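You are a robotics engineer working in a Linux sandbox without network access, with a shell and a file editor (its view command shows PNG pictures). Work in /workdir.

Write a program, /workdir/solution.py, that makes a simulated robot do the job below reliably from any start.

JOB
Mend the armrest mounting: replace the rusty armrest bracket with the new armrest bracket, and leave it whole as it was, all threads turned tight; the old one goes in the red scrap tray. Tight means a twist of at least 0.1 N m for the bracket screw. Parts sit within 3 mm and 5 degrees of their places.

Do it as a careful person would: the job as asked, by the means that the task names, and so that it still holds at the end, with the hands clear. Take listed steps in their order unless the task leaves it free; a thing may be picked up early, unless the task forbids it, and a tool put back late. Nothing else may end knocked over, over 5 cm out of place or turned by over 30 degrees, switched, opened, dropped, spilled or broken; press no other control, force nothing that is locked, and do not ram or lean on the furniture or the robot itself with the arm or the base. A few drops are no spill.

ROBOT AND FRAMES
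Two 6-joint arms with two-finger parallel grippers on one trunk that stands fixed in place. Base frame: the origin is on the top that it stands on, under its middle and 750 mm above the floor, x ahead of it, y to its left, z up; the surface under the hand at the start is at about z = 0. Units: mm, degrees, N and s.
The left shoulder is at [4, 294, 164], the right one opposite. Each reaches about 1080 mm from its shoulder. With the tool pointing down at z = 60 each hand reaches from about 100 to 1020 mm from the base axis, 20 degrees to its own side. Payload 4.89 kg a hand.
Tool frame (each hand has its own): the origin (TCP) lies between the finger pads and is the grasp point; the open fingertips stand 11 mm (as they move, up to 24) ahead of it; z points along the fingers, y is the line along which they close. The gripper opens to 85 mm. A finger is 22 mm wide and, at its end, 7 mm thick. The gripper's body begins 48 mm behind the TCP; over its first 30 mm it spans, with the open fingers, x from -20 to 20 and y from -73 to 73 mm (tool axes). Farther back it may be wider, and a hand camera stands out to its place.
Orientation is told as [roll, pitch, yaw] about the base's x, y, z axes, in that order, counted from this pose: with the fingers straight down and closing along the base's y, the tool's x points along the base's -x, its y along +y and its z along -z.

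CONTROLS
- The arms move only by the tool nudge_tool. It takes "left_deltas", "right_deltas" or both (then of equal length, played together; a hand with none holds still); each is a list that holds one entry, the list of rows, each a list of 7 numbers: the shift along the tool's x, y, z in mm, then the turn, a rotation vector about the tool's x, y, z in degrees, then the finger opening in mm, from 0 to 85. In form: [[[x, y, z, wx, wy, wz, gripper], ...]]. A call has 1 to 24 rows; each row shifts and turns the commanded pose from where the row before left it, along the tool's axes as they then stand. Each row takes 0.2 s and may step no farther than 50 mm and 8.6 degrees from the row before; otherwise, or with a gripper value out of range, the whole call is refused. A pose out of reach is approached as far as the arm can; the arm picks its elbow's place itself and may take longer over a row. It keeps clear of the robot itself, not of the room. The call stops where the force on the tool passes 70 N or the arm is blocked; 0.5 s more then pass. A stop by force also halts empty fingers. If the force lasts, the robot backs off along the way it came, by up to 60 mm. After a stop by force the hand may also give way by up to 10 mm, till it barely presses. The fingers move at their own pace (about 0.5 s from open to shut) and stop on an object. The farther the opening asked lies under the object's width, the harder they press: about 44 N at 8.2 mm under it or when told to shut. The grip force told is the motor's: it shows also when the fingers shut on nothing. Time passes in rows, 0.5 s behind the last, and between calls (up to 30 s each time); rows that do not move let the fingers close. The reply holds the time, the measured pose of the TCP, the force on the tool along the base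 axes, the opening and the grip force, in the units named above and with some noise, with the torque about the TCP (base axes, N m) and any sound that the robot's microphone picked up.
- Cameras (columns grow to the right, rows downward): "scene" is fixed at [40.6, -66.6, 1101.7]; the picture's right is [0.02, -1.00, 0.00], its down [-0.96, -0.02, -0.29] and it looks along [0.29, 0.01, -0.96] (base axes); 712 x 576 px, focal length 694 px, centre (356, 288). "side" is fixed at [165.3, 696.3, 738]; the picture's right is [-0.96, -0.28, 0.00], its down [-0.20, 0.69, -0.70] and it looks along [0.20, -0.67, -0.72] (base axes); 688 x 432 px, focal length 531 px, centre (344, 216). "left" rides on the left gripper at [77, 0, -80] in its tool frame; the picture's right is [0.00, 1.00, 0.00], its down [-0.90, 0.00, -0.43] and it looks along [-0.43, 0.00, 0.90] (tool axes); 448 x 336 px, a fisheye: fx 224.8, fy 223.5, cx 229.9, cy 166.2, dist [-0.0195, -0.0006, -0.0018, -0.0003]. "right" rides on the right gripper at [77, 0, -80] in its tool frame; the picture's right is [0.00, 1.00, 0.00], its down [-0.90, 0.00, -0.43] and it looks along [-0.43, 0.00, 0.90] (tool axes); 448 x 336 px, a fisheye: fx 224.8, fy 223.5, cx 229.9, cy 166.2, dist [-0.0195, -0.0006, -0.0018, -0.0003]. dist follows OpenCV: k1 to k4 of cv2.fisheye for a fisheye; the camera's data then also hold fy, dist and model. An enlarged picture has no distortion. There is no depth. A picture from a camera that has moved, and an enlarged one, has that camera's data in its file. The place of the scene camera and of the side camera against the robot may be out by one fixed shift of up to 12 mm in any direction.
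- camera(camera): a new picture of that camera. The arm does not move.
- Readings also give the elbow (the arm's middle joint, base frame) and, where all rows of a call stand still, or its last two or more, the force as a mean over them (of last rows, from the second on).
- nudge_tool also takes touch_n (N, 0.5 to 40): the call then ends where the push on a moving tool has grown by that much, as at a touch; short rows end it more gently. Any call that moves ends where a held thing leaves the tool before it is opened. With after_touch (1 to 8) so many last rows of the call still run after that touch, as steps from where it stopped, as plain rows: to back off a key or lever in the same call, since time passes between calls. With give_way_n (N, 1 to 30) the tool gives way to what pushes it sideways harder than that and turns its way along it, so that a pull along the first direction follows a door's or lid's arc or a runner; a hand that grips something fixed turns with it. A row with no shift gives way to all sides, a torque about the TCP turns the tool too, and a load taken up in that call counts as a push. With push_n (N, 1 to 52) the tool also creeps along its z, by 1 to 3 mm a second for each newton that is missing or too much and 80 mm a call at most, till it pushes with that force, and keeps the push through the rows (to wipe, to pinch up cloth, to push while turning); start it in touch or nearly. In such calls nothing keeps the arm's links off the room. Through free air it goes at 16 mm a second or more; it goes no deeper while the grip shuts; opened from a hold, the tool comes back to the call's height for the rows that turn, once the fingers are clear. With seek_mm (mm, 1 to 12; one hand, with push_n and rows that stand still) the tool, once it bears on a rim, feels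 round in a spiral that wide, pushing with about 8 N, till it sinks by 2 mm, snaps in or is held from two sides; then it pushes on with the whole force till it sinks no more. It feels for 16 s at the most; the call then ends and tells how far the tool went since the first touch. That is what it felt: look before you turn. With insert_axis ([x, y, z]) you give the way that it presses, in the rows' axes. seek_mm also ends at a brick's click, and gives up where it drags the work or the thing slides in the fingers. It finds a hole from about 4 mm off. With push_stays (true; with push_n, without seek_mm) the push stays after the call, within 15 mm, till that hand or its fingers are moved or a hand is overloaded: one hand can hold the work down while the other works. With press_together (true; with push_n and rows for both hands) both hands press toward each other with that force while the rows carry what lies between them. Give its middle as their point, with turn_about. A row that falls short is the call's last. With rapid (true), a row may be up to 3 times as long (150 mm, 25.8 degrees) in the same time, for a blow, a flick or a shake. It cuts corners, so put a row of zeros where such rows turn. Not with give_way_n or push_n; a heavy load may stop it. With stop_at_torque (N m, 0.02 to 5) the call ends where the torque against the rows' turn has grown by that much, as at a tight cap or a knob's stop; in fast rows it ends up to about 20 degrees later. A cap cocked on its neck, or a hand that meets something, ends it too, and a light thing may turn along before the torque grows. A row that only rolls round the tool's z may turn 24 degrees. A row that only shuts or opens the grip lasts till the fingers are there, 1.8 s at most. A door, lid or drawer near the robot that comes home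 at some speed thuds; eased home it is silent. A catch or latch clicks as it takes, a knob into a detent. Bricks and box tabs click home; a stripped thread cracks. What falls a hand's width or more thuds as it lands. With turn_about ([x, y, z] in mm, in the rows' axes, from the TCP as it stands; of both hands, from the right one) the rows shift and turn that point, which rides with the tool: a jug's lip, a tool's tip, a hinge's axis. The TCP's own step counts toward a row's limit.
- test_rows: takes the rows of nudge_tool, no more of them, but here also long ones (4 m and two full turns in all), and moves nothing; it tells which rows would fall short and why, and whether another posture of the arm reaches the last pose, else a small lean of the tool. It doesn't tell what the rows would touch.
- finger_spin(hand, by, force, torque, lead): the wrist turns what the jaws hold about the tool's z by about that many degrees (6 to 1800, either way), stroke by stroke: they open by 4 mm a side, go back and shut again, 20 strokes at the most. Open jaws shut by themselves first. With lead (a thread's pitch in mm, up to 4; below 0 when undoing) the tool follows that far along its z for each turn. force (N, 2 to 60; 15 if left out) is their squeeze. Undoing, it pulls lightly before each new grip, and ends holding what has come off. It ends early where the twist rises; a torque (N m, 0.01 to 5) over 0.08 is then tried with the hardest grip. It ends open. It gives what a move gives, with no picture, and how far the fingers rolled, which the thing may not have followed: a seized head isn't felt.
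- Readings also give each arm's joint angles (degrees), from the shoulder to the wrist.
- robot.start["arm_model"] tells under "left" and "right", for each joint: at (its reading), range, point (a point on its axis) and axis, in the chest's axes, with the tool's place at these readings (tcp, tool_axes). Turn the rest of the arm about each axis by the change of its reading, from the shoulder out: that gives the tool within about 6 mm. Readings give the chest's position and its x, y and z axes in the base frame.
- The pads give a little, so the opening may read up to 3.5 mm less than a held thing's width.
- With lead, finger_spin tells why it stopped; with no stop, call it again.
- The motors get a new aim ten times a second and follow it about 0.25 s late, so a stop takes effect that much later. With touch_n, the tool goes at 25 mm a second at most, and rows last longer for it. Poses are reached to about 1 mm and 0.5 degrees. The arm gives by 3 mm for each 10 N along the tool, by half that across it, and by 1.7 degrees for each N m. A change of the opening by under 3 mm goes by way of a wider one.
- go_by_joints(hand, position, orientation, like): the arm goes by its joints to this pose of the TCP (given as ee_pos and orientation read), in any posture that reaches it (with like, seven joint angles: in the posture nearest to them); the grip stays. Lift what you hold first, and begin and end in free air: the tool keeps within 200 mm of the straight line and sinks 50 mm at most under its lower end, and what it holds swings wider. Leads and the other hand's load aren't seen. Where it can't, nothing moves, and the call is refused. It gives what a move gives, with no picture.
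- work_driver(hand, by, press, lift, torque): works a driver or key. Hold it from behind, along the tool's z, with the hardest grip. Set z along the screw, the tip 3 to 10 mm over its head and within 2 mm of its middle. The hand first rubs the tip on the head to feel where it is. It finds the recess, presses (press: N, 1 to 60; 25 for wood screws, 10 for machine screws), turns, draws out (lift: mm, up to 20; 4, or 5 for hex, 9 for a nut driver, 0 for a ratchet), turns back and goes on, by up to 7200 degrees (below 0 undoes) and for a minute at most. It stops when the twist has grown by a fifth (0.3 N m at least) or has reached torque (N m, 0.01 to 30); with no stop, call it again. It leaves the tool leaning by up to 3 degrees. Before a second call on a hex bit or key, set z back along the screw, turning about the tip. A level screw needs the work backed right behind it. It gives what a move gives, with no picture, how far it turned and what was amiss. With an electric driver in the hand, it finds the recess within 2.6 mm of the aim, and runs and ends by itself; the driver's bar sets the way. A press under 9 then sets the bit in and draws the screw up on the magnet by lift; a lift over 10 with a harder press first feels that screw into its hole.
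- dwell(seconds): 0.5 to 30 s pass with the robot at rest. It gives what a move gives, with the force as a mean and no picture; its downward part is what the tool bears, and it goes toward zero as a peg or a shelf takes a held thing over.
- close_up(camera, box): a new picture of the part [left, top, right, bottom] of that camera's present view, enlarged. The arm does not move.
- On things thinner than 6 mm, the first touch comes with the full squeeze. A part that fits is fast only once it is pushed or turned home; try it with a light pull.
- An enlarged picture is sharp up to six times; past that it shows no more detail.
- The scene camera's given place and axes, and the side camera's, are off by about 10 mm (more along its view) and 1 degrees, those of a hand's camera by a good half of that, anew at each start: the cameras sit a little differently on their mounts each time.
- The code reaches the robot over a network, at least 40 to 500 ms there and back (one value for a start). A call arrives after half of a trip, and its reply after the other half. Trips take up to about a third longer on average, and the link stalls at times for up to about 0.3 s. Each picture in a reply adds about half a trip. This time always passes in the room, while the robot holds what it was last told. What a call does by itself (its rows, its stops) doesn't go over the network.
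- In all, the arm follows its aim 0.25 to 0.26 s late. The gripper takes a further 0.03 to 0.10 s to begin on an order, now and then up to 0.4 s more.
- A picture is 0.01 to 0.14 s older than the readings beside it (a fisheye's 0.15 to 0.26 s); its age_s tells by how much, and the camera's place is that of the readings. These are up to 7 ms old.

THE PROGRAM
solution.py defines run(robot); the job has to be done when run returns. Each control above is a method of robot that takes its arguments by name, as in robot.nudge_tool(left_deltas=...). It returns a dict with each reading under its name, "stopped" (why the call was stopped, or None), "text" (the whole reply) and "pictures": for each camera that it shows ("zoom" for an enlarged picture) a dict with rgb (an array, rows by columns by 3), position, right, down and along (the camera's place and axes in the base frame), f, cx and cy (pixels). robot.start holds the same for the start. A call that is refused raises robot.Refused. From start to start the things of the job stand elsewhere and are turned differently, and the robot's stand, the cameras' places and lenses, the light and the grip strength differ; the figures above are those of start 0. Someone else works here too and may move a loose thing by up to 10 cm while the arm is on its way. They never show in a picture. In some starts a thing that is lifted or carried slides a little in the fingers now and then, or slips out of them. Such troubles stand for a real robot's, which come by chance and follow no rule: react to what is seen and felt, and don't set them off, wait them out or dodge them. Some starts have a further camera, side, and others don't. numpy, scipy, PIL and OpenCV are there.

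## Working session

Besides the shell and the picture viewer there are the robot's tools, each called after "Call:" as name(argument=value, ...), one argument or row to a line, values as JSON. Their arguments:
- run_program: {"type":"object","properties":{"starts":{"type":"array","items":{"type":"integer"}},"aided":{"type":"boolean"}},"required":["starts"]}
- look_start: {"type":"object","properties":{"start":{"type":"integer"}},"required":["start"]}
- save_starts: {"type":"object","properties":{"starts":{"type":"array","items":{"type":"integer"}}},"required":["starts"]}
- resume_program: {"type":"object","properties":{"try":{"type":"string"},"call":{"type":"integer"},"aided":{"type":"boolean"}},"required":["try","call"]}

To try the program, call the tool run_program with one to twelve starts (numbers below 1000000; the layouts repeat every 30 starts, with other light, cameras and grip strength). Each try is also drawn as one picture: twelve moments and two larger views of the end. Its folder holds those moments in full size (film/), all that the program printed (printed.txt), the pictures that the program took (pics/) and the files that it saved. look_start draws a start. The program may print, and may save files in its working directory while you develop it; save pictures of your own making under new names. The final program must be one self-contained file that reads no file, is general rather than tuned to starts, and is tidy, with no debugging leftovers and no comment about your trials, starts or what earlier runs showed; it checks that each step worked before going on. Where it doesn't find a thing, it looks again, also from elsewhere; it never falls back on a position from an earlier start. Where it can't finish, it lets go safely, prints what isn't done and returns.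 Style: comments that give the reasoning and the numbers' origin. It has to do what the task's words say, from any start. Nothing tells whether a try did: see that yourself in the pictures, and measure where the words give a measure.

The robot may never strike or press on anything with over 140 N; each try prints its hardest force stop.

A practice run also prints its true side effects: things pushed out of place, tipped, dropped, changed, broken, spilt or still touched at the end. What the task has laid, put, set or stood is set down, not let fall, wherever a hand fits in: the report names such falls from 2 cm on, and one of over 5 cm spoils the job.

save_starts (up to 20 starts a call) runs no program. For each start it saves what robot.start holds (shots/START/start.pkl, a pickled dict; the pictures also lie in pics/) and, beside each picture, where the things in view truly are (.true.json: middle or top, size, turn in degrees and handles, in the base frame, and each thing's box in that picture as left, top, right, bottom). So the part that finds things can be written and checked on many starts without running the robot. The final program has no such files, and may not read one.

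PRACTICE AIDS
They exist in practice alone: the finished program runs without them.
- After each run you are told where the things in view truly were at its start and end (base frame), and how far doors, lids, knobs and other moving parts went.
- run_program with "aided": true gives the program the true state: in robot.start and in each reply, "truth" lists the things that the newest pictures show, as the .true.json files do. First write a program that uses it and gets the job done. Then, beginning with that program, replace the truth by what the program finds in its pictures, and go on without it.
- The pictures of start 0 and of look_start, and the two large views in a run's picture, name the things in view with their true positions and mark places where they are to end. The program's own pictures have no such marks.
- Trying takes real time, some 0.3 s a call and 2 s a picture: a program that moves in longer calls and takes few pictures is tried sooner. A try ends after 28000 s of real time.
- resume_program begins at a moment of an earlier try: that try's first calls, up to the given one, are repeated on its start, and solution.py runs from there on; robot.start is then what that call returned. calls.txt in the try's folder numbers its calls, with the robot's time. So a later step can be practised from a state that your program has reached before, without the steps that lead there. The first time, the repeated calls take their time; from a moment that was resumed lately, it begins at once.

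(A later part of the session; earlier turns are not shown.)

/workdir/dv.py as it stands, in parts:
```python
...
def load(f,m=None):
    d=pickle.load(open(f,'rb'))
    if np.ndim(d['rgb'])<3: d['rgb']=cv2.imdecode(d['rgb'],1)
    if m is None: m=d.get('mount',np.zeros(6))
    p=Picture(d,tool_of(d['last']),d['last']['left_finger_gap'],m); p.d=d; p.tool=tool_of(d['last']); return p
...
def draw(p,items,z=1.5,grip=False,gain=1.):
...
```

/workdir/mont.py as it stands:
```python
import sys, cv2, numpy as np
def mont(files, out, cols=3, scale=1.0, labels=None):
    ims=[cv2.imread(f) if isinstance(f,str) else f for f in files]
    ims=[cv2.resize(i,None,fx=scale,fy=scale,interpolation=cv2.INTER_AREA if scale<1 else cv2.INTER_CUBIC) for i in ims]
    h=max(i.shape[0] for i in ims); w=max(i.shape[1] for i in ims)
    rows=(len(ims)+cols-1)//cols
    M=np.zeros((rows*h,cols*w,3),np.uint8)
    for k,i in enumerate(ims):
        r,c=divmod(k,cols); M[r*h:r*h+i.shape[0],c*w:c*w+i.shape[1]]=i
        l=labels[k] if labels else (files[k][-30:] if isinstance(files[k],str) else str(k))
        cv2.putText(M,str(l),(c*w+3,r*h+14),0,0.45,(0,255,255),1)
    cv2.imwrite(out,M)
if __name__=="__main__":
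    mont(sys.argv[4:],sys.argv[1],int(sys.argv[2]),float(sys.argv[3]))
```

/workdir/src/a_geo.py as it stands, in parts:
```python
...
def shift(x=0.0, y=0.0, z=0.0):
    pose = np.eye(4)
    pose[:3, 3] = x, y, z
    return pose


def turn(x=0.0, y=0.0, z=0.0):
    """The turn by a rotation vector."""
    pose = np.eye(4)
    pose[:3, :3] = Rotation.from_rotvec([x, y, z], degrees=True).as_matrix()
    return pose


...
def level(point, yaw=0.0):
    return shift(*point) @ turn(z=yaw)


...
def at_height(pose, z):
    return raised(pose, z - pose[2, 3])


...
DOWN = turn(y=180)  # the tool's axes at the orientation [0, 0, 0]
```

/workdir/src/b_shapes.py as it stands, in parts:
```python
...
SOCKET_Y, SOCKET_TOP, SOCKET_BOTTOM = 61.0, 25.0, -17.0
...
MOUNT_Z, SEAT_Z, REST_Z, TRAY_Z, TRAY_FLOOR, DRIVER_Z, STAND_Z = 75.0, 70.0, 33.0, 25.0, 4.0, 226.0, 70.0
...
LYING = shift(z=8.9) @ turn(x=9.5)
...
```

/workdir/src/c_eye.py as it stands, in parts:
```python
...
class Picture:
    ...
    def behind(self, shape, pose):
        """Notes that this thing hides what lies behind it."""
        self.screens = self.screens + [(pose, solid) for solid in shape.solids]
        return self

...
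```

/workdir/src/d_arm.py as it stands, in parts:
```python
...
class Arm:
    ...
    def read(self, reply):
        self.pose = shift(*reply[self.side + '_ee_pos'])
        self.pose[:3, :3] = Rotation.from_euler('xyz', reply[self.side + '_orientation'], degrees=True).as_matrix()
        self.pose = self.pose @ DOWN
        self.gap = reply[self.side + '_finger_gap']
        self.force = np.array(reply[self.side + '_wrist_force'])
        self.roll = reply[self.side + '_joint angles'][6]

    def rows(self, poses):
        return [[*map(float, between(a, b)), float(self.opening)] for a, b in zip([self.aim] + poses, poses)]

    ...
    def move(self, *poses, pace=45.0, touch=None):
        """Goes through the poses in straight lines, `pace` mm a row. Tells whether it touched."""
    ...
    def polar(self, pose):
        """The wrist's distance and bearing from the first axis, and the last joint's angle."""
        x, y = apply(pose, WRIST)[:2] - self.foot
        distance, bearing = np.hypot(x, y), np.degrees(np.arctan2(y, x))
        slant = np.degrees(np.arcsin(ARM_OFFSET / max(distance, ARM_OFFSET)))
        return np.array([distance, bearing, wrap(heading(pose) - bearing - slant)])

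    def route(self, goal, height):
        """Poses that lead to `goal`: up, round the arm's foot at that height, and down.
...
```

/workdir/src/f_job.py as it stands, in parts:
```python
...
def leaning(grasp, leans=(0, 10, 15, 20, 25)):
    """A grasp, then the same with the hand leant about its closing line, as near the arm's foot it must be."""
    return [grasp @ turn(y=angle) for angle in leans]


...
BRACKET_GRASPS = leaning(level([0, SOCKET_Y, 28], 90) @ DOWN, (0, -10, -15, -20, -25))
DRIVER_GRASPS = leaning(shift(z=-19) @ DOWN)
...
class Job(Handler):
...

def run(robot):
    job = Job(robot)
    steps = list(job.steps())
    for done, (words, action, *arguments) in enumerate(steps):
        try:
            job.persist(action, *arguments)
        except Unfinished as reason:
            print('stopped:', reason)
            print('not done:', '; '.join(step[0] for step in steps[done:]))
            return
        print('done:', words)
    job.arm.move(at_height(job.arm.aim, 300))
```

Call:
run_program(
  starts=[2,9,14,16],
  aided=true,
)

```text
start 2: the program ran to its end; ended at 733 s after 477 calls; force stops 0; side effects: ts drivers power is still touched; picture: runs/027_start2/film.png
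truly, at the start (base frame, mm): armrest bracket middle [219.0, 197.0, 37.0], turned -54.0 degrees; armrest bracket middle [405.0, -330.0, 79.0], turned 90.0 degrees; screw cover middle [405.0, 5.0, 84.0], turned -90.0 degrees; screw cover middle [405.0, -305.0, 84.0], turned -90.0 degrees; rusty armrest bracket middle [405.0, 30.0, 79.0], turned -90.0 degrees; scrap top [353.0, 395.0, 4.0], turned -92.0 degrees; seat leaflet middle [622.0, 325.0, 133.0], turned -91.0 degrees; typist seat middle [405.0, -150.0, 43.0], turned -90.0 degrees; cross screwdriver middle [361.0, 528.0, 101.0], turned -7.0 degrees; screw block middle [465.0, 190.0, 6.0], turned -90.0 degrees; electric cross screwdriver middle [278.0, 539.0, 159.0], turned -7.0 degrees; red scrap tray middle [353.0, 395.0, 13.0], turned -92.0 degrees
truly, at the end (base frame, mm): armrest bracket middle [405.0, 31.0, 79.0], turned -90.0 degrees; armrest bracket middle [405.0, -329.0, 79.0], turned 90.0 degrees; bracket screw middle [339.0, 6.0, 78.0], turned -116.0 degrees; bracket screw middle [405.0, 6.0, 78.0], turned -63.0 degrees; bracket screw middle [469.0, 3.0, 79.0], turned -3.0 degrees; screw cover middle [447.0, -105.0, 79.0], turned -90.0 degrees; screw cover middle [405.0, -304.0, 84.0], turned -90.0 degrees; rusty armrest bracket middle [353.0, 389.0, 21.0], turned -92.0 degrees; scrap top [353.0, 395.0, 4.0], turned -92.0 degrees; electric cross screwdriver middle [420.0, 40.0, 412.0], turned 45.0 degrees; way bar (green end pushed in: it drives in; red: o middle [423.0, 37.0, 362.0], slid to 5.0 (shut -5.0, open 5.0); electric cross screwdriver shaft middle [419.0, 40.0, 308.0], turned to 15454.2 degrees (shut 0.0, open 360.0)
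truly, parts that move: way bar (green end pushed in: it drives in; red: o slides from -5 (shut) to 5 (open) mm: -5 at the start, -5 to 5 on the way, 5 at the end; electric cross screwdriver shaft turns from 0 (shut) to 360 (open) degrees: 0 at the start, 0 to 15454.2 on the way, 15454.2 at the end
trouble: the screw stopped 3.0 mm short of its place   [t 496, call 325]
trouble: the screw stopped 2.6 mm short of its place   [t 530, call 352]
trouble: the screw stopped 2.8 mm short of its place   [t 562, call 379]
trouble: the screw stopped 2.8 mm short of its place   [t 595, call 406]
trouble: the driver's bar has not gone across   [t 649, call 436]
trouble: the driver's bar has not gone across   [t 669, call 446]
trouble: the driver's bar has not gone across   [t 690, call 456]
trouble: the driver's bar has not gone across   [t 711, call 466]
trouble: the driver's bar has not gone across   [t 732, call 476]
stopped: the driver's bar has not gone across   [t 733, call 477]
not done: the screws driven home; screw 1 tight; screw 2 tight; screw 3 tight; the cover put on   [t 733, call 477]

start 9: the program ran to its end; ended at 248 s after 163 calls; force stops 0; side effects: none; picture: runs/027_start9/film.png
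truly, at the start (base frame, mm): armrest bracket middle [207.0, 192.0, 37.0], turned -94.0 degrees; armrest bracket middle [405.0, -330.0, 79.0], turned 90.0 degrees; screw cover middle [405.0, 5.0, 84.0], turned -90.0 degrees; screw cover middle [405.0, -305.0, 84.0], turned -90.0 degrees; rusty armrest bracket middle [405.0, 30.0, 79.0], turned -90.0 degrees; scrap top [359.0, 397.0, 4.0], turned -93.0 degrees; typist seat middle [405.0, -150.0, 43.0], turned -90.0 degrees; seat leaflet middle [614.0, 368.0, 133.0], turned -90.0 degrees; screw block middle [465.0, 190.0, 6.0], turned -90.0 degrees; cross screwdriver middle [434.0, 525.0, 101.0], turned 0.0 degrees; electric cross screwdriver middle [350.0, 525.0, 159.0], turned 0.0 degrees; red scrap tray middle [359.0, 397.0, 13.0], turned -93.0 degrees; way bar (green end pushed in: it drives in; red: o middle [350.0, 530.0, 108.0], slid to -5.0 (shut -5.0, open 5.0)
truly, at the end (base frame, mm): armrest bracket middle [207.0, 192.0, 37.0], turned -94.0 degrees; armrest bracket middle [405.0, -330.0, 79.0], turned 90.0 degrees; bracket screw middle [465.0, 223.0, 12.0], turned -73.0 degrees; bracket screw middle [405.0, 5.0, 78.0], turned -122.0 degrees; bracket screw middle [471.0, 5.0, 78.0], turned -111.0 degrees; screw cover middle [445.0, -105.0, 79.0], turned -90.0 degrees; screw cover middle [405.0, -305.0, 84.0], turned -90.0 degrees; rusty armrest bracket middle [405.0, 30.0, 79.0], turned -90.0 degrees; scrap top [359.0, 397.0, 4.0], turned -93.0 degrees; screw block middle [465.0, 190.0, 6.0], turned -90.0 degrees; seat leaflet middle [614.0, 368.0, 133.0], turned -90.0 degrees; red scrap tray middle [359.0, 397.0, 13.0], turned -93.0 degrees; bracket rest middle [207.0, 192.0, 14.0], turned -94.0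 degrees; cross screwdriver middle [434.0, 525.0, 101.0], turned 0.0 degrees; tool block middle [393.0, 525.0, 35.0], turned 0.0 degrees; electric cross screwdriver shaft middle [351.0, 524.0, 55.0], turned to 14772.1 degrees (shut 0.0, open 360.0)
truly, parts that move: way bar (green end pushed in: it drives in; red: o slides from -5 (shut) to 5 (open) mm: -5 at the start, -5 to -5 on the way, -5 at the end; electric cross screwdriver shaft turns from 0 (shut) to 360 (open) degrees: 0 at the start, 0 to 14772.1 on the way, 14772.1 at the end
trouble: the screw does not stand in its hole   [t 221, call 137]
trouble: the screw does not stand in its hole   [t 227, call 143]
trouble: the screw does not stand in its hole   [t 233, call 149]
trouble: the screw does not stand in its hole   [t 239, call 155]
trouble: the screw does not stand in its hole   [t 245, call 161]
stopped: the screw does not stand in its hole   [t 248, call 163]
not done: screw 1 taken out; screw 2 taken out; screw 3 taken out; the rusty bracket in the tray; the new bracket on the pins; screw 1 put in; screw 2 put in; screw 3 put

start 14: the program ran to its end; ended at 278 s after 175 calls; force stops 0; side effects: none; picture: runs/027_start14/film.png
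truly, at the start (base frame, mm): armrest bracket middle [173.0, 123.0, 37.0], turned -91.0 degrees; armrest bracket middle [355.0, -380.0, 79.0], turned 90.0 degrees; screw cover middle [355.0, -45.0, 84.0], turned -90.0 degrees; screw cover middle [355.0, -355.0, 84.0], turned -90.0 degrees; rusty armrest bracket middle [355.0, -20.0, 79.0], turned -90.0 degrees; scrap top [282.0, 284.0, 4.0], turned -92.0 degrees; seat leaflet middle [564.0, 270.0, 133.0], turned -87.0 degrees; typist seat middle [355.0, -200.0, 43.0], turned -90.0 degrees; screw block middle [415.0, 140.0, 6.0], turned -90.0 degrees; red scrap tray middle [282.0, 284.0, 13.0], turned -92.0 degrees; cross screwdriver middle [290.0, 491.0, 101.0], turned 14.0 degrees
truly, at the end (base frame, mm): armrest bracket middle [173.0, 123.0, 37.0], turned -91.0 degrees; armrest bracket middle [355.0, -380.0, 79.0], turned 90.0 degrees; bracket screw middle [415.0, 170.0, 12.0], turned -106.0 degrees; bracket screw middle [347.0, 199.0, 8.0], turned -94.0 degrees; bracket screw middle [421.0, -45.0, 78.0], turned 137.0 degrees; screw cover middle [395.0, -155.0, 79.0], turned -90.0 degrees; screw cover middle [355.0, -355.0, 84.0], turned -90.0 degrees; rusty armrest bracket middle [355.0, -20.0, 79.0], turned -90.0 degrees; scrap top [282.0, 284.0, 4.0], turned -92.0 degrees; screw block middle [416.0, 138.0, 6.0], turned -90.0 degrees; seat leaflet middle [564.0, 270.0, 133.0], turned -87.0 degrees; red scrap tray middle [282.0, 284.0, 13.0], turned -92.0 degrees; bracket rest middle [173.0, 123.0, 14.0], turned -91.0 degrees; typist seat middle [355.0, -200.0, 43.0], turned -90.0 degrees; cross screwdriver middle [289.0, 492.0, 101.0], turned 14.0 degrees; tool block middle [249.0, 482.0, 35.0], turned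 14.0 degrees
truly, parts that move: way bar (green end pushed in: it drives in; red: o slides from -5 (shut) to 5 (open) mm: -5 at the start, -5 to -5 on the way, -5 at the end; electric cross screwdriver shaft turns from 0 (shut) to 360 (open) degrees: 0 at the start, -0.1 to 14983.6 on the way, 14983.5 at the end
trouble: the screw does not stand in its hole   [t 255, call 158]
trouble: stopped in row 10 (left hand): the held thing left the tool; the commanded pose is now the measured one   [t 275, call 173]
CRASH KeyError: <<run_path>.Thing object at 0x7f7e4d12a650>   [t 278, call 175]

start 16: the program ran to its end; ended at 357 s after 214 calls; force stops 0; side effects: ts rusty is still touched; picture: runs/027_start16/film.png
truly, at the start (base frame, mm): armrest bracket middle [153.0, 222.0, 37.0], turned -86.0 degrees; armrest bracket middle [355.0, -330.0, 79.0], turned 90.0 degrees; screw cover middle [355.0, 5.0, 84.0], turned -90.0 degrees; screw cover middle [355.0, -305.0, 84.0], turned -90.0 degrees; rusty armrest bracket middle [355.0, 30.0, 79.0], turned -90.0 degrees; scrap top [260.0, 388.0, 4.0], turned -98.0 degrees; seat leaflet middle [572.0, 324.0, 133.0], turned -90.0 degrees; typist seat middle [355.0, -150.0, 43.0], turned -90.0 degrees; screw block middle [415.0, 190.0, 6.0], turned -90.0 degrees; cross screwdriver middle [380.0, 555.0, 101.0], turned 8.0 degrees; electric cross screwdriver middle [297.0, 543.0, 159.0], turned 8.0 degrees; way bar (green end pushed in: it drives in; red: o middle [296.0, 548.0, 108.0], slid to -5.0 (shut -5.0, open 5.0)
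truly, at the end (base frame, mm): armrest bracket middle [153.0, 222.0, 37.0], turned -86.0 degrees; armrest bracket middle [355.0, -330.0, 79.0], turned 90.0 degrees; bracket screw middle [415.0, 223.0, 12.0], turned -8.0 degrees; bracket screw middle [416.0, 189.0, 12.0], turned 17.0 degrees; screw cover middle [396.0, -105.0, 79.0], turned -90.0 degrees; screw cover middle [355.0, -305.0, 84.0], turned -90.0 degrees; rusty armrest bracket middle [249.0, 396.0, 224.0], turned 81.0 degrees; scrap top [260.0, 388.0, 4.0], turned -98.0 degrees; electric cross screwdriver middle [294.0, 539.0, 159.0], turned 8.0 degrees; way bar (green end pushed in: it drives in; red: o middle [294.0, 545.0, 109.0], slid to -5.0 (shut -5.0, open 5.0); red scrap tray middle [260.0, 388.0, 13.0], turned -98.0 degrees; cross screwdriver middle [379.0, 554.0, 101.0], turned 9.0 degrees; electric cross screwdriver shaft middle [296.0, 542.0, 55.0], turned to 15188.3 degrees (shut 0.0, open 360.0); bracket rest middle [153.0, 222.0, 14.0], turned -86.0 degrees; tool block middle [338.0, 548.0, 35.0], turned 9.0 degrees; screw block middle [415.0, 189.0, 6.0], turned -90.0 degrees
truly, parts that move: way bar (green end pushed in: it drives in; red: o slides from -5 (shut) to 5 (open) mm: -5 at the start, -5 to -5 on the way, -5 at the end; electric cross screwdriver shaft turns from 0 (shut) to 360 (open) degrees: 0 at the start, -0.1 to 15188.6 on the way, 15188.3 at the end
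trouble: the hand has not got to where it was sent   [t 343, call 202]
trouble: the hand has not got to where it was sent   [t 348, call 207]
trouble: the hand has not got to where it was sent   [t 350, call 209]
trouble: the hand has not got to where it was sent   [t 353, call 211]
trouble: the hand has not got to where it was sent   [t 355, call 213]
stopped: the hand has not got to where it was sent   [t 357, call 214]
not done: the rusty bracket in the tray; the new bracket on the pins; screw 1 put in; screw 2 put in; screw 3 put in; the screws driven home; screw 1 tight; screw 2 tight
```

```bash
cd /workdir; cat > f.sh <<'E'
#!/bin/sh
sed -e 's/  */ /g' -e 's/\[ /[/g' | cut -c1-${1:-140}
E
chmod +x f.sh; echo S2; sed -n '/rusty bracket in the tray/,/screw 2 put in/p' runs/027_start2/dev.txt | ./f.sh; sed -n '/screw 2 put in/,/t 649/p' runs/027_start2/dev.txt | ./f.sh | (head -22; echo ...; tail -14); echo S9; sed -n '/the screws undone/,/t 227/p' runs/027_start9/dev.txt | ./f.sh
```

```text
S2
done: the rusty bracket in the tray [t 349, call 218]
 p047 NEW OK [234.3 177.1 32.3] 35.5 [0.94] [1.0, 1.0] err [0.7 0.5 -1. ] tilt 0/1
 grip t 361.3 [198.2, 227.8, 62.0] [0.4, 0.6, 125.5] F [0.6, 0.0, 4.6] T [-0.01, 0.23, 0.02] gap 48.0 
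 p048 BARE OK [405.8 5.2 75. ] -0.2 [0.89] [1.0, 1.0] err [0.4 0.2 0. ] tilt 0/0
 p049 NEW OK [404.9 1.5 100.3] -0.4 [0.9] [1.0, 1.0] err [1.1 -0.6 -0.5] tilt 1/0
 touch t 379.1 [405.4, 67.7, 104.3] [0.4, 0.6, 89.7] F [0.5, -0.9, -2.0] T [0.1, 0.09, 0.02] gap 48.0 
 release: off [-0.1 0.1 -0.5 -0.3 -0. -0.2]
 p050 NEW OK [406.1 5.8 74.5] -0.4 [0.94] [1.0, 1.0] err [1.3 -0.2 -0.6] tilt 0/0
done: the new bracket on the pins [t 386, call 242]
 p051 BLOCK OK [464.9 189.3 11.1] -90.5 [0.93] [1.0] err [0.9 0.3 -0.9] tilt 0/0
 p052 SCREW OK [466.4 223.1 18.2] -0.0 [0.96] [1.0] err [0.4 0.1 -1.3] tilt 0/0
 grip t 398.0 [465.7, 223.3, 37.5] [-0.3, -0.3, 0.0] F [-0.1, 0.3, 0.0] T [0.01, 0.01, 0.02] gap 10.8 
 p053 NEW OK [406.1 5.8 75. ] -0.4 [0.89] [1.0, 1.0] err [1.3 -0.2 0. ] tilt 0/0
 p054 SCREW OK [340.3 7.2 104.5] 0.0 [0.97] [1.0] err [1.6 -0.8 -0. ] tilt 0/2
 touch t 411.3 [341.9, 6.1, 108.6] [-0.2, -0.1, 0.0] F [0.8, -0.4, -0.1] T [-0.04, 0.0, 0.04] gap 10.8 
 touch t 414.6 [342.4, 6.3, 108.4] [-0.2, -0.1, 0.0] F [0.1, 1.0, 0.2] T [-0.02, -0.01, 0.01] gap 10.8 
 touch t 418.8 [339.0, 5.4, 103.4] [-0.2, -0.1, 0.0] F [0.0, -1.1, -2.7] T [-0.04, 0.01, 0.0] gap 10.8 
 release: off [-1.7 -0.9 -0.4 0.1 0.2 0. ]
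 p055 SCREW OK [340.9 5.2 82. ] -0.0 [0.97] [1.0] err [1.9 0.2 -3.5] tilt 0/0
done: screw 1 put in [t 422, call 268]
 p056 BLOCK OK [464.8 189.4 11.1] -90.5 [0.88] [1.0] err [0.8 0.4 -0.9] tilt 0/0
 p057 SCREW OK [465.3 189.7 18.1] -0.0 [0.96] [1.0] err [1.3 -0.3 -1.4] tilt 0/0
 grip t 432.6 [464.0, 188.6, 36.9] [0.0, -0.2, -0.1] F [0.5, 0.0, -0.7] T [-0.01, 0.0, 0.0] gap 10.8 
 p058 NEW OK [405.9 6. 75. ] -0.3 [0.89] [1.0, 1.0] err [1. 0. 0.] tilt 0/0
 p059 SCREW OK [404.4 6.7 101.5] -0.0 [0.96] [1.0] err [0.6 -0.4 0. ] tilt 1/1
 touch t 447.1 [404.7, 5.6, 102.6] [0.1, 0.0, -0.1] F [-0.1, -0.3, 0.9] T [0.04, 0.01, -0.06] gap 10.8 
 release: off [-0.4 -0.4 -0.7 0.1 0.2 0. ]
 p060 SCREW OK [406.9 5.3 82. ] -0.0 [0.97] [1.0] err [1.9 -0.7 -3.5] tilt 0/0
done: screw 2 put in [t 450, call 289]
done: screw 2 put in [t 450, call 289]
 p061 BLOCK OK [465.2 188.9 11.1] -90.6 [0.88] [1.0] err [1.2 -0.1 -0.9] tilt 0/0
 p062 SCREW OK [465.5 154.1 18.1] -0.0 [0.89] [1.0] err [0.5 0.1 -1.4] tilt 0/0
 grip t 460.6 [465.1, 155.5, 36.6] [-0.1, 0.2, 0.0] F [-0.8, -0.2, 2.3] T [0.07, -0.01, 0.01] gap 11.4 
 p063 NEW OK [405.5 6.2 75. ] -0.4 [0.84, 0.56, 0.48, 10, 0.85] [1.0, 1.0] err [0.7 0.2 0. ] tilt 0/0
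 p064 SCREW OK [470.1 6. 103.5] 0.2 [0.84, 0.79, 0.72, 12, 0.84] [0.9] err [1.9 3.1 -1.8] tilt 31/14
 touch t 473.7 [476.0, 7.1, 105.6] [-0.7, 14.1, -0.1] F [0.0, 0.0, 0.2] T [0.01, -0.03, -0.01] gap 11.4 
 touch t 477.3 [478.9, 5.7, 105.6] [-0.7, 14.2, -0.1] F [-0.4, 0.5, 0.8] T [0.03, 0.04, 0.01] gap 11.4 
 touch t 480.8 [474.2, 5.7, 105.2] [-0.6, 14.1, -0.1] F [-0.3, 0.7, -0.6] T [0.0, -0.02, -0.02] gap 10.7 
 touch t 484.2 [476.2, 7.6, 105.1] [-0.6, 14.1, -0.1] F [0.4, -0.2, 0.7] T [0.0, 0.03, 0.0] gap 10.7 
 touch t 488.1 [475.4, 5.1, 105.1] [-0.7, 14.2, -0.1] F [0.1, 0.5, 1.2] T [0.0, 0.01, -0.01] gap 10.7 
 touch t 491.7 [478.0, 6.0, 105.4] [-0.7, 14.2, -0.1] F [-0.2, 0.8, -0.2] T [-0.02, 0.01, -0.05] gap 10.7 
 touch t 495.6 [473.4, 5.9, 105.4] [-0.7, 14.1, -0.1] F [0.0, 0.0, 1.4] T [-0.03, -0.01, 0.0] gap 10.7 
trouble: the screw stopped 3.0 mm short of its place [t 496, call 325]
 p065 NEW OK [405.4 6. 75. ] -0.4 [0.82, 0.5, 0.47, 10, 0.83] [1.0, 1.0] err [0.5 -0. 0. ] tilt 0/0
 p066 SCREW OK [471.4 6. 102.4] -0.1 [0.89] [0.8] err [1.9 3. -2.1] tilt 37/4
 touch t 506.0 [476.8, 5.8, 105.2] [-0.7, 14.7, -0.3] F [-0.1, 0.6, 1.3] T [0.02, 0.02, -0.02] gap 10.7 
 touch t 509.5 [477.3, 5.9, 105.2] [-0.7, 14.7, -0.3] F [0.4, 0.5, 1.1] T [0.03, 0.02, -0.03] gap 10.7 
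 touch t 513.6 [474.4, 5.2, 105.2] [-0.7, 14.7, -0.3] F [-0.2, 0.4, 0.1] T [-0.02, -0.02, 0.0] gap 10.7 
 touch t 517.1 [476.5, 7.8, 105.2] [-0.7, 14.7, -0.3] F [0.3, 0.1, 0.8] T [-0.01, -0.03, -0.03] gap 10.7 
 touch t 521.1 [475.5, 3.3, 105.3] [-0.7, 14.7, -0.3] F [-0.1, 0.2, 0.3] T [-0.01, 0.04, -0.01] gap 10.7 
 touch t 524.9 [479.8, 6.3, 105.1] [-0.7, 14.7, -0.3] F [0.4, -0.1, -0.4] T [0.01, 0.03, -0.01] gap 10.7 
...
S9
done: the screws undone [t 191, call 116]
 p026 RUSTY OK [405.4 6. 75. ] -0.2 [0.93] [1.0, 1.0] err [0.5 1. 0. ] tilt 0/0
 p027 SCREW OK [340.8 5.9 82. ] -0.0 [0.97] [1.0] err [1.8 0.9 -3.5] tilt 0/0
 grip t 203.1 [339.7, 5.5, 103.8] [-0.2, -0.2, 0.4] F [0.4, -4.3, -1.2] T [-0.07, 0.0, -0.02] gap 10.7 
 p028 BLOCK OK [465.6 190.7 11.9] -90.2 [0.92] [1.0] err [0.5 0.7 -0.1] tilt 0/0
 p029 SCREW OK [465.3 224.9 38.3] 0.1 [0.98] [1.0] err [0.8 0.2 -0.2] tilt 3/4
 touch t 218.1 [466.1, 225.1, 37.5] [-0.3, -0.2, 0.4] F [-0.9, 0.3, 0.8] T [0.01, 0.01, -0.01] gap 10.7 
 release: off [0.1 0.3 -0.3 -0.1 -0. -0. ]
 p030 SCREW OK [467.4 221. 19. ] -0.0 [0.85, 0.86, 0.84, 0.74] [0.9] err [2.4 -2. -0.5] tilt 13/0
trouble: the screw does not stand in its hole [t 221, call 137]
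 p031 BLOCK OK [465.3 190.5 11.9] -90.2 [0.94] [1.0] err [0.2 0.6 -0.1] tilt 0/0
 p032 SCREW OK [467.3 221. 19. ] -0.0 [0.85, 0.77, 0.88] [0.9] err [2.3 -2. -0.5] tilt 13/0
trouble: the screw does not stand in its hole [t 227, call 143]
```

```bash
cd /workdir; echo S14; sed -n '/the screws undone/,/Traceback/p' runs/027_start14/dev.txt | ./f.sh; echo S16; sed -n '/screw 3 taken/,/t 348/p' runs/027_start16/dev.txt | ./f.sh; tail -22 runs/027_start16/calls.txt | cut -c1-160 | head -12
```

```text
S14
done: the screws undone [t 196, call 116]
 p026 RUSTY OK [355.3 -44.5 75. ] -0.1 [0.88, 0.55, 0.54, 10, 0.88] [1.0, 1.0] err [0.3 0.5 0. ] tilt 0/0
 p027 SCREW OK [291. -45.2 82. ] -0.0 [0.85, 0.74, 0.7, 0.7] [1.0] err [2. -0.2 -3.5] tilt 0/0
 grip t 209.3 [288.7, -44.8, 102.8] [0.0, 0.0, 0.0] F [-0.3, 0.5, 0.1] T [-0.03, -0.01, 0.01] gap 10.3 
 p028 BLOCK OK [415.6 140.3 11.2] -90.1 [0.96] [1.0] err [0.6 0.3 -0.8] tilt 0/0
 p029 SCREW OK [416.8 173.3 37.1] -0.0 [0.98] [1.0] err [2.1 0.3 -1.4] tilt 0/2
 touch t 224.7 [415.0, 173.7, 36.3] [0.0, 0.0, 0.0] F [-0.2, -0.1, 0.4] T [0.0, 0.01, 0.02] gap 10.3 
 release: off [-0.1 -0.6 0.3 0. 0. 0. ]
 p030 SCREW OK [415.5 174.3 18.2] -0.0 [0.97] [1.0] err [0.5 0.3 -1.3] tilt 0/0
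done: screw 1 taken out [t 227, call 137]
 p031 RUSTY OK [355.2 -44.4 75. ] -0.1 [0.88, 0.53, 0.56, 7, 0.88] [0.9, 1.0] err [0.3 0.6 0. ] tilt 0/0
 p032 SCREW OK [356.4 -44.7 82. ] -0.0 [0.9] [1.0] err [2.4 0.3 -3.5] tilt 0/0
 grip t 237.6 [355.1, -44.5, 104.1] [-0.1, -0.2, 0.3] F [-0.6, -2.4, 0.2] T [-0.05, -0.01, 0.01] gap 10.6 
 p033 BLOCK OK [416.1 140.6 11.2] -90.2 [0.87, 0.44, 0.45, 10, 0.87] [1.0] err [0.1 0.6 -0.8] tilt 0/0
 p034 SCREW OK [414.5 141.9 37.9] -0.1 [0.97] [1.0] err [0.8 -0.1 0.4] tilt 0/2
 touch t 252.5 [416.6, 140.4, 37.7] [-0.3, -0.3, 0.7] F [0.1, -0.7, -0.7] T [0.03, 0.03, 0.03] gap 10.6 
 release: off [0.7 -0.3 0.4 -0.2 -0.1 0.4]
 p035 SCREW OK [417. 136.9 18.2] -0.0 [0.94] [1.0] err [1. -0.1 -1.3] tilt 0/0
trouble: the screw does not stand in its hole [t 255, call 158]
 p036 BLOCK OK [416.1 138. 11.2] -90.3 [0.8, 0.43, 0.45, 10, 0.8] [1.0] err [0. -0. -0.8] tilt 0/0
 p037 SCREW OK [417.3 136.8 18.2] -0.0 [0.95] [1.0] err [1.3 -0.2 -1.3] tilt 0/0
 grip t 266.8 [415.8, 138.0, 37.2] [-0.1, -0.2, 0.1] F [-0.2, -0.3, -0.4] T [0.0, 0.01, -0.02] gap 10.9 
 p038 BLOCK OK [416.4 137.7 11.2] -90.4 [0.85, 0.49, 0.39, 10, 0.85] [1.0] err [0.3 -0.2 -0.8] tilt 0/0
 > heard: thud t 275.3
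 STOP t 275.3 [415.8, 138.2, 68.7] [-0.1, 0.3, 0.1] F [-0.6, -1.2, -0.9] T [0.02, 0.04, -0.02] gap 0.0 e commanded pose is now the measured 
trouble: stopped in row 10 (left hand): the held thing left the tool; the commanded pose is now the measured one [t 275, call 173]
 Traceback (most recent call last):
S16
done: screw 3 taken out [t 311, call 179]
 p041 TRAY OK [259.2 387.6 25. ] -8.6 [0.78, 0.65, 0.48, 10, 0.78] [1.0] err [-0.8 -0.4 -0.5] tilt 0/0
 p042 RUSTY OK [353.8 4.8 74.9] -0.1 [0.98] [1.0, 1.0] err [-1.2 -0.1 -0.3] tilt 0/1
 grip t 329.7 [354.6, 66.0, 101.4] [-0.5, 0.5, 89.9] F [0.1, 1.3, 3.8] T [-0.02, 0.6, -0.13] gap 47.9 
 p043 TRAY OK [259.4 387. 25. ] -8.6 [0.62, 0.87, 0.3, 0.89] [1.0] err [-0.6 -1. -0.5] tilt 0/0
trouble: the hand has not got to where it was sent [t 343, call 202]
 p044 TRAY OK [245.3 387.1 25. ] -8.8 [0.61, 0.79, 0.29, 10, 0.79] [1.0] err [-14.7 -0.9 -0.5] tilt 0/0
trouble: the hand has not got to where it was sent [t 348, call 207]
193 326.3 s nudge_tool
194 328.0 s nudge_tool
195 329.7 s nudge_tool
196 331.5 s nudge_tool
197 332.8 s nudge_tool
198 333.1 s test_rows
199 338.8 s nudge_tool
200 341.3 s nudge_tool
201 341.6 s close_up
202 343.1 s nudge_tool
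203 344.4 s nudge_tool
204 344.7 s test_rows
```

```bash
cd /workdir; cat > pv.py <<'E'
"""pv.py run:n run:n ... : draws logged fits (n with a trailing r: raw)"""
import sys
from dv import *
def show(items,cols=5,size=270,out='v/a.png'):
    ims=[]
    for item in items:
        if ':' in item: r,item=item.split(':'); a,b=r.split('_'); run=f'runs/{a}_start{b}'; LOG=pickle.load(open(run+'/log.pkl','rb'))
        raw=item.endswith('r'); n=int(item.rstrip('r'))
        p=load(f'{run}/p{n:03d}.pkl'); it=[]
        for l in LOG:
            if l['n']==n and not raw:
                for T,nm in l['screens']:
                    if nm: p.behind(globals()[nm[0]],T)
                it.append((globals()[l['shape']],l['pose'] if l['pose'] is not None else l['guesses'][0]))
        ims.append(draw(p,it,size/max(p.rgb.shape)))
    mont(ims,out,cols,1,items)
if __name__=='__main__': show(sys.argv[1:])
E
grep -n -A8 "screw 3 put in  " runs/027_start2/dev.txt | ./f.sh; grep -B6 "screw 3 put in  " runs/027_start2/dev.txt | ./f.sh; python3 pv.py 027_2:62r 64r 66r 77r 78r 027_14:35r 37r 38 027_16:43 44
```

```text
155:done: screw 3 put in [t 608, call 417]
156- p074 DRIVER OK [279.4 537.2 226. ] -7.6 [0.91] [1.0] err [1.4 -0.8 0. ] tilt None/0
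157- grip t 620.7 [278.1, 537.9, 206.5] [0.0, -0.1, -7.7] F [-0.1, 0.4, 0.4] T [0.0, 0.03, -0.03] gap 42.0 
158- p075 DRIVER OK [422.2 38.8 444. ] 45.2 [0.75, 0.59, 0.49, 13, 0.95] [1.0] err [0.8 0.7 -1. ] tilt None/0
159- > heard: click t 642.5
160-trouble: the driver's bar has not gone across [t 649, call 436]
161- p078 DRIVER OK [420. 40.6 448.8] 44.7 [0.72, 0.6, 0.47, 0.93] [1.0] err [0.6 -0.3 -1.2] tilt None/0
162-trouble: the driver's bar has not gone across [t 669, call 446]
163- p081 DRIVER OK [420.4 37.9 449.1] 45.0 [0.73, 0.55, 0.97] [1.0] err [0.4 -0.6 -0.9] tilt None/0
trouble: the screw stopped 2.8 mm short of its place [t 595, call 406]
 p071 NEW OK [405.2 6.1 75. ] -0.4 [0.82, 0.57, 0.49, 10, 0.83] [1.0, 1.0] err [0.4 0.1 0. ] tilt 0/0
 p072 SCREW OK [472.1 5.5 102.4] -0.0 [0.85, 0.85, 0.84, 12, 0.87] [0.8] err [2.5 3.4 -1.9] tilt 39/11
 touch t 605.4 [477.8, 4.5, 103.5] [-0.9, 24.7, -0.4] F [-0.5, 0.9, -0.5] T [-0.02, 0.0, -0.04] gap 10.7 
 release: off [-1. -1.2 2.2 -0.4 -0.3 -0. ]
 p073 SCREW OK [471.8 4.7 82. ] -0.0 [0.79, 0.81, 0.72, 0.75] [0.7] err [2.8 1.7 -4.5] tilt 78/0
done: screw 3 put in [t 608, call 417]
```

View /workdir/v/a.png

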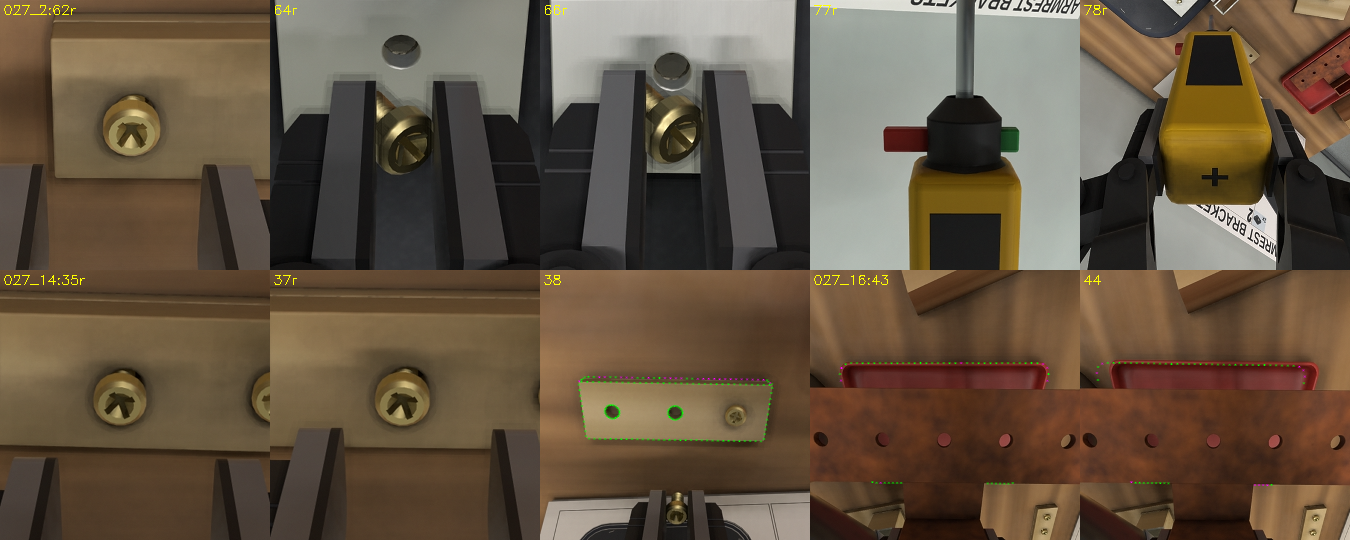

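```bash
cd /workdir; python3 - <<'E'
import pickle,numpy as np
L=pickle.load(open('layouts.pkl','rb')); print(type(L)); k=list(L)[0] if isinstance(L,dict) else 0; print(k,L[k])
E
```

```text
<class 'dict'>
0 {'armrest bracket': (304.0, 89.0, 37.0, -105.0), 'screw cover': (405.0, -95.0, 84.0, -90.0), 'rusty armrest bracket': (405.0, -70.0, 79.0, -90.0), 'typist seat': (405.0, -250.0, 43.0, -90.0), 'seat leaflet': (628.0, 211.0, 133.0, -91.0), 'screw block': (465.0, 90.0, 6.0, -90.0), 'bracket rest': (304.0, 89.0, 14.0, -105.0), 'electric cross screwdriver': (263.0, 429.0, 159.0, 15.0), 'cross screwdriver': (344.0, 450.0, 101.0, 15.0), 'red scrap tray': (243.0, 256.0, 13.0, -90.0), 'tool block': None}
```

```bash
cd /workdir; python3 - <<'E'
import pickle
L=pickle.load(open('layouts.pkl','rb'))
T={k:{n:v[n] for n in ('armrest bracket','red scrap tray','electric cross screwdriver')} for k,v in L.items()}
src=''.join(open(f'src/{f}').read() for f in ('a_geo.py','b_shapes.py','c_eye.py','d_arm.py','e_handler.py','f_job.py'))
open('solution.py','w').write(src+'\nT='+repr(T)+'''
def run(robot):
    job=Job(robot); arm=job.arm; f=open('probe.txt','w')
    arm.move(at_height(arm.aim,400)); arm.move(*arm.route(level([405,66,200],90)@DOWN,300)); why={}
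    def t(goal):
        r=robot.test_rows(left_deltas=[arm.rows(arm.route(goal,200))])['text']
        ok='every row is in reach' in r
        if not ok: why.setdefault(re.sub(r'[-0-9.]+','#',r)[:200],(r,goal[:3,3],arm.polar(goal)))
        return ('+' if ok else '-') if arm.polar(goal)[0]>=200 else ('o' if ok else 'x')
    for k,v in T.items():
        x,y,z,a=v['red scrap tray']; tray=level([x,y,25],a+90)
        seats=[turn(z=yaw) @ shift(0, -33, TRAY_FLOOR - TRAY_Z) @ LYING for yaw in (0, 180)]
        o=[''.join(t(tray@s@g) for g in BRACKET_GRASPS) for s in seats]
        x2,y2,z,a=v['armrest bracket']; b=level([x2,y2,37],a+90)@shift(0,-25,-4)
        o.append(''.join(t(b@g) for g in BRACKET_GRASPS))
        x3,y3,z,a=v['electric cross screwdriver']; d=level([x3,y3,226],a)
        o.append(''.join(t(d@g) for g in DRIVER_GRASPS))
        print(k,(x,y),o,arm.polar(tray@seats[0]@BRACKET_GRASPS[0]).round(),file=f)
    for w in why.values(): print(w,file=f)
    print(arm.foot,file=f)
''')
E
```

```text
(no output)
```

Call:
run_program(
  starts=[16],
  aided=true,
)

```text
start 16: the program crashed; ended at 22 s after 62 calls; force stops 0; side effects: none; picture: runs/028_start16/film.png
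truly, at the start (base frame, mm): armrest bracket middle [153.0, 222.0, 37.0], turned -86.0 degrees; armrest bracket middle [355.0, -330.0, 79.0], turned 90.0 degrees; screw cover middle [355.0, 5.0, 84.0], turned -90.0 degrees; screw cover middle [355.0, -305.0, 84.0], turned -90.0 degrees; rusty armrest bracket middle [355.0, 30.0, 79.0], turned -90.0 degrees; scrap top [260.0, 388.0, 4.0], turned -98.0 degrees; seat leaflet middle [572.0, 324.0, 133.0], turned -90.0 degrees; typist seat middle [355.0, -150.0, 43.0], turned -90.0 degrees; screw block middle [415.0, 190.0, 6.0], turned -90.0 degrees; cross screwdriver middle [380.0, 555.0, 101.0], turned 8.0 degrees; electric cross screwdriver middle [297.0, 543.0, 159.0], turned 8.0 degrees; way bar (green end pushed in: it drives in; red: o middle [296.0, 548.0, 108.0], slid to -5.0 (shut -5.0, open 5.0)
truly, at the end (base frame, mm): armrest bracket middle [153.0, 222.0, 37.0], turned -86.0 degrees; armrest bracket middle [355.0, -330.0, 79.0], turned 90.0 degrees; screw cover middle [355.0, 5.0, 84.0], turned -90.0 degrees; screw cover middle [355.0, -305.0, 84.0], turned -90.0 degrees; rusty armrest bracket middle [355.0, 30.0, 79.0], turned -90.0 degrees; scrap top [260.0, 388.0, 4.0], turned -98.0 degrees; screw block middle [415.0, 190.0, 6.0], turned -90.0 degrees; typist seat middle [355.0, -150.0, 43.0], turned -90.0 degrees; seat leaflet middle [572.0, 324.0, 133.0], turned -90.0 degrees; bracket rest middle [153.0, 222.0, 14.0], turned -86.0 degrees; red scrap tray middle [260.0, 388.0, 13.0], turned -98.0 degrees
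truly, parts that move: way bar (green end pushed in: it drives in; red: o slides from -5 (shut) to 5 (open) mm: -5 at the start, -5 to -5 on the way, -5 at the end
Traceback (most recent call last):
  File "solution.py", line 1178, in run
    x,y,z,a=v['red scrap tray']; tray=level([x,y,25],a+90)
    ^^^^^^^
TypeError: cannot unpack non-iterable NoneType object
```

```bash
cd /workdir; cut -c1-600 runs/028*/probe.txt
```

```text
0 (243.0, 256.0) ['+++++', '+--xx', '+++++', '+++++'] [258. -45. 103.]
1 (333.0, 404.0) ['+++++', '+++++', '+++++', '+++++'] [275.  -7.  68.]
2 (353.0, 395.0) ['+++++', '+++++', '+++++', '+++++'] [295.  -8.  69.]
```

```bash
cd /workdir; sed -i "s/    for k,v in T.items():/    for k,v in T.items():\n        v={n:(p or (400,300,0,-90 if 'elec' not in n else 0)) for n,p in v.items()}/" solution.py
```

```text
(no output)
```

Call:
run_program(
  starts=[16],
  aided=true,
)

```text
start 16: the program ran to its end; ended at 168 s after 602 calls; force stops 0; side effects: none; picture: runs/029_start16/film.png
truly, at the start (base frame, mm): armrest bracket middle [153.0, 222.0, 37.0], turned -86.0 degrees; armrest bracket middle [355.0, -330.0, 79.0], turned 90.0 degrees; screw cover middle [355.0, 5.0, 84.0], turned -90.0 degrees; screw cover middle [355.0, -305.0, 84.0], turned -90.0 degrees; rusty armrest bracket middle [355.0, 30.0, 79.0], turned -90.0 degrees; scrap top [260.0, 388.0, 4.0], turned -98.0 degrees; seat leaflet middle [572.0, 324.0, 133.0], turned -90.0 degrees; typist seat middle [355.0, -150.0, 43.0], turned -90.0 degrees; screw block middle [415.0, 190.0, 6.0], turned -90.0 degrees; cross screwdriver middle [380.0, 555.0, 101.0], turned 8.0 degrees; electric cross screwdriver middle [297.0, 543.0, 159.0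], turned 8.0 degrees; way bar (green end pushed in: it drives in; red: o middle [296.0, 548.0, 108.0], slid to -5.0 (shut -5.0, open 5.0)
truly, at the end (base frame, mm): armrest bracket middle [153.0, 222.0, 37.0], turned -86.0 degrees; armrest bracket middle [355.0, -330.0, 79.0], turned 90.0 degrees; screw cover middle [355.0, 5.0, 84.0], turned -90.0 degrees; screw cover middle [355.0, -305.0, 84.0], turned -90.0 degrees; rusty armrest bracket middle [355.0, 30.0, 79.0], turned -90.0 degrees; scrap top [260.0, 388.0, 4.0], turned -98.0 degrees; screw block middle [415.0, 190.0, 6.0], turned -90.0 degrees; typist seat middle [355.0, -150.0, 43.0], turned -90.0 degrees; seat leaflet middle [572.0, 324.0, 133.0], turned -90.0 degrees; bracket rest middle [153.0, 222.0, 14.0], turned -86.0 degrees; red scrap tray middle [260.0, 388.0, 13.0], turned -98.0 degrees
truly, parts that move: way bar (green end pushed in: it drives in; red: o slides from -5 (shut) to 5 (open) mm: -5 at the start, -5 to -5 on the way, -5 at the end
```

```bash
cd /workdir; grep -v "\['+++++', '+++++', '+++++', '+++++'\]" runs/029*/probe.txt | cut -c1-700
```

```text
0 (243.0, 256.0) ['+++++', '+--xx', '+++++', '+++++'] [258. -45. 103.]
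13 (273.0, 246.0) ['+++++', '+++--', '+++++', '+++++'] [286. -42. 101.]
14 (282.0, 284.0) ['+++++', '++++-', '+++++', '+++++'] [269. -35.  93.]
15 (294.0, 383.0) ['+++++', '+----', '-++++', '+++++'] [241. -13.  71.]
16 (400, 300) ['+++++', '+++++', 'x++++', '+++++'] [367. -22.  91.]
18 (264.0, 271.0) ['+++++', '+--xx', '+++++', '+++++'] [265. -39. 106.]
19 (287.0, 278.0) ['+++++', '++++-', '+++++', '+++++'] [277. -35.  95.]
23 (312.0, 333.0) ['+++++', '++++-', '+++++', '+++++'] [276. -22.  96.]
27 (256.0, 392.0) ['-----', 'xx---', '+++++', '+++++'] [201. -13.  60.]
("left hand would fall short: row 6 (row 6: the arm would meet the robot's body; short by 20.0 mm and 0.0 degrees; no clear posture reaches the last pose from here; it does with the tool turned by [0.0, 14.0, -5.0] degrees about the base axes)", array([243.        , 233.45791127,  50.5839008 ]), array([211.36308312, -30.02482107, -99.31956431]))
("left hand would fall short: row 5, 6 (row 5: the arm would meet the robot's body; short by 3.0 mm and 1.0 degrees; no clear posture reaches the last pose from here; it does with the tool turned by [0.0, 12.0, -8.0] degrees about the base axes)", array([243.        , 233.45791127,  50.5839008 ]), array([ 189.56913503,  -15.12760194, -119.85290142]))
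("left hand would fall short: row 7 (row 7: the arm would meet the robot's body; short by 92.0 mm and 0.0 degrees; another posture of the arm reaches the last pose)", array([294.78670755, 360.4716433 ,  50.5839008 ]), array([ 232.93456041,    5.22278112, -128.34124422]))
[ 60. 420.]
```

```bash
cd /workdir; python3 - <<'E'
src=''.join(open(f'src/{f}').read() for f in ('a_geo.py','b_shapes.py','c_eye.py','d_arm.py','e_handler.py','f_job.py'))
open('solution.py','w').write(src+'''
def run(robot):
    job=Job(robot); arm=job.arm; f=open('probe.txt','w')
    arm.move(at_height(arm.aim,400)); arm.move(*arm.route(level([405,66,200],90)@DOWN,300)); why={}
    def t(goal):
        r=robot.test_rows(left_deltas=[arm.rows(arm.route(goal,300))])['text']
        ok='every row is in reach' in r
        return ('+' if ok else '-') if arm.polar(goal)[0]>=200 else ('o' if ok else 'x')
    for x,y,a in ((256,392,-90),(260,388,-98),(230,390,-90),(200,350,-90),(200,260,-90),(160,200,-90)):
        tray=level([x,y,25],a+90); o=[]
        for yaw in (0,180):
            s=shift(12)@turn(z=yaw)@shift(0,-33,TRAY_FLOOR-TRAY_Z)@LYING
            o.append(''.join(t(tray@shift(100,0,-21)@turn(y=b)@shift(-100,0,21)@s@BRACKET_GRASPS[0]) for b in (0,4,8,12,16)))
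        s=shift(12)@shift(0,-33,TRAY_FLOOR-TRAY_Z)@LYING
        o.append(''.join(t(tray@s@g) for g in leaning(level([0,SOCKET_Y,28],0)@DOWN,(0,10,15,20,25,30))))
        print((x,y),o,file=f)
    r=robot.test_rows(left_deltas=[arm.rows(arm.route(level([256,420,50],90)@DOWN,300))])['text']; print(r,file=f)
    print(robot.start['arm_model']['left']['range'],file=f)
''')
E
```

```text
(no output)
```

Call:
run_program(
  starts=[16],
  aided=true,
)

```text
start 16: the program ran to its end; ended at 32 s after 99 calls; force stops 0; side effects: none; picture: runs/030_start16/film.png
truly, at the start (base frame, mm): armrest bracket middle [153.0, 222.0, 37.0], turned -86.0 degrees; armrest bracket middle [355.0, -330.0, 79.0], turned 90.0 degrees; screw cover middle [355.0, 5.0, 84.0], turned -90.0 degrees; screw cover middle [355.0, -305.0, 84.0], turned -90.0 degrees; rusty armrest bracket middle [355.0, 30.0, 79.0], turned -90.0 degrees; scrap top [260.0, 388.0, 4.0], turned -98.0 degrees; seat leaflet middle [572.0, 324.0, 133.0], turned -90.0 degrees; typist seat middle [355.0, -150.0, 43.0], turned -90.0 degrees; screw block middle [415.0, 190.0, 6.0], turned -90.0 degrees; cross screwdriver middle [380.0, 555.0, 101.0], turned 8.0 degrees; electric cross screwdriver middle [297.0, 543.0, 159.0], turned 8.0 degrees; way bar (green end pushed in: it drives in; red: o middle [296.0, 548.0, 108.0], slid to -5.0 (shut -5.0, open 5.0)
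truly, at the end (base frame, mm): armrest bracket middle [153.0, 222.0, 37.0], turned -86.0 degrees; armrest bracket middle [355.0, -330.0, 79.0], turned 90.0 degrees; screw cover middle [355.0, 5.0, 84.0], turned -90.0 degrees; screw cover middle [355.0, -305.0, 84.0], turned -90.0 degrees; rusty armrest bracket middle [355.0, 30.0, 79.0], turned -90.0 degrees; scrap top [260.0, 388.0, 4.0], turned -98.0 degrees; screw block middle [415.0, 190.0, 6.0], turned -90.0 degrees; typist seat middle [355.0, -150.0, 43.0], turned -90.0 degrees; seat leaflet middle [572.0, 324.0, 133.0], turned -90.0 degrees; bracket rest middle [153.0, 222.0, 14.0], turned -86.0 degrees; red scrap tray middle [260.0, 388.0, 13.0], turned -98.0 degrees
truly, parts that move: way bar (green end pushed in: it drives in; red: o slides from -5 (shut) to 5 (open) mm: -5 at the start, -5 to -5 on the way, -5 at the end
```

```bash
cd /workdir; cat runs/030*/probe.txt | cut -c1-700
```

```text
(256, 392) ['-++++', '--+++', '-+++++']
(260, 388) ['-++++', '-++++', '-+++++']
(230, 390) ['x-+++', 'x---+', 'x+++++']
(200, 350) ['xx-++', 'xxx--', 'x--+++']
(200, 260) ['+++++', '-++++', '++++++']
(160, 200) ['+++++', '-++++', '++++++']
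left hand would fall short: row 5 (row 5: the arm would meet the robot's body; short by 21.0 mm and 0.0 degrees; no clear posture reaches the last pose from here; it does with the tool turned by [-11.0, 11.0, 0.0] degrees about the base axes)
[[-170.0, 170.0], [-95.0, 112.0], [0.0, 0.0], [2.0, 164.0], [-66.0, 273.0], [-170.0, 170.0], [-175.0, 175.0]]
```

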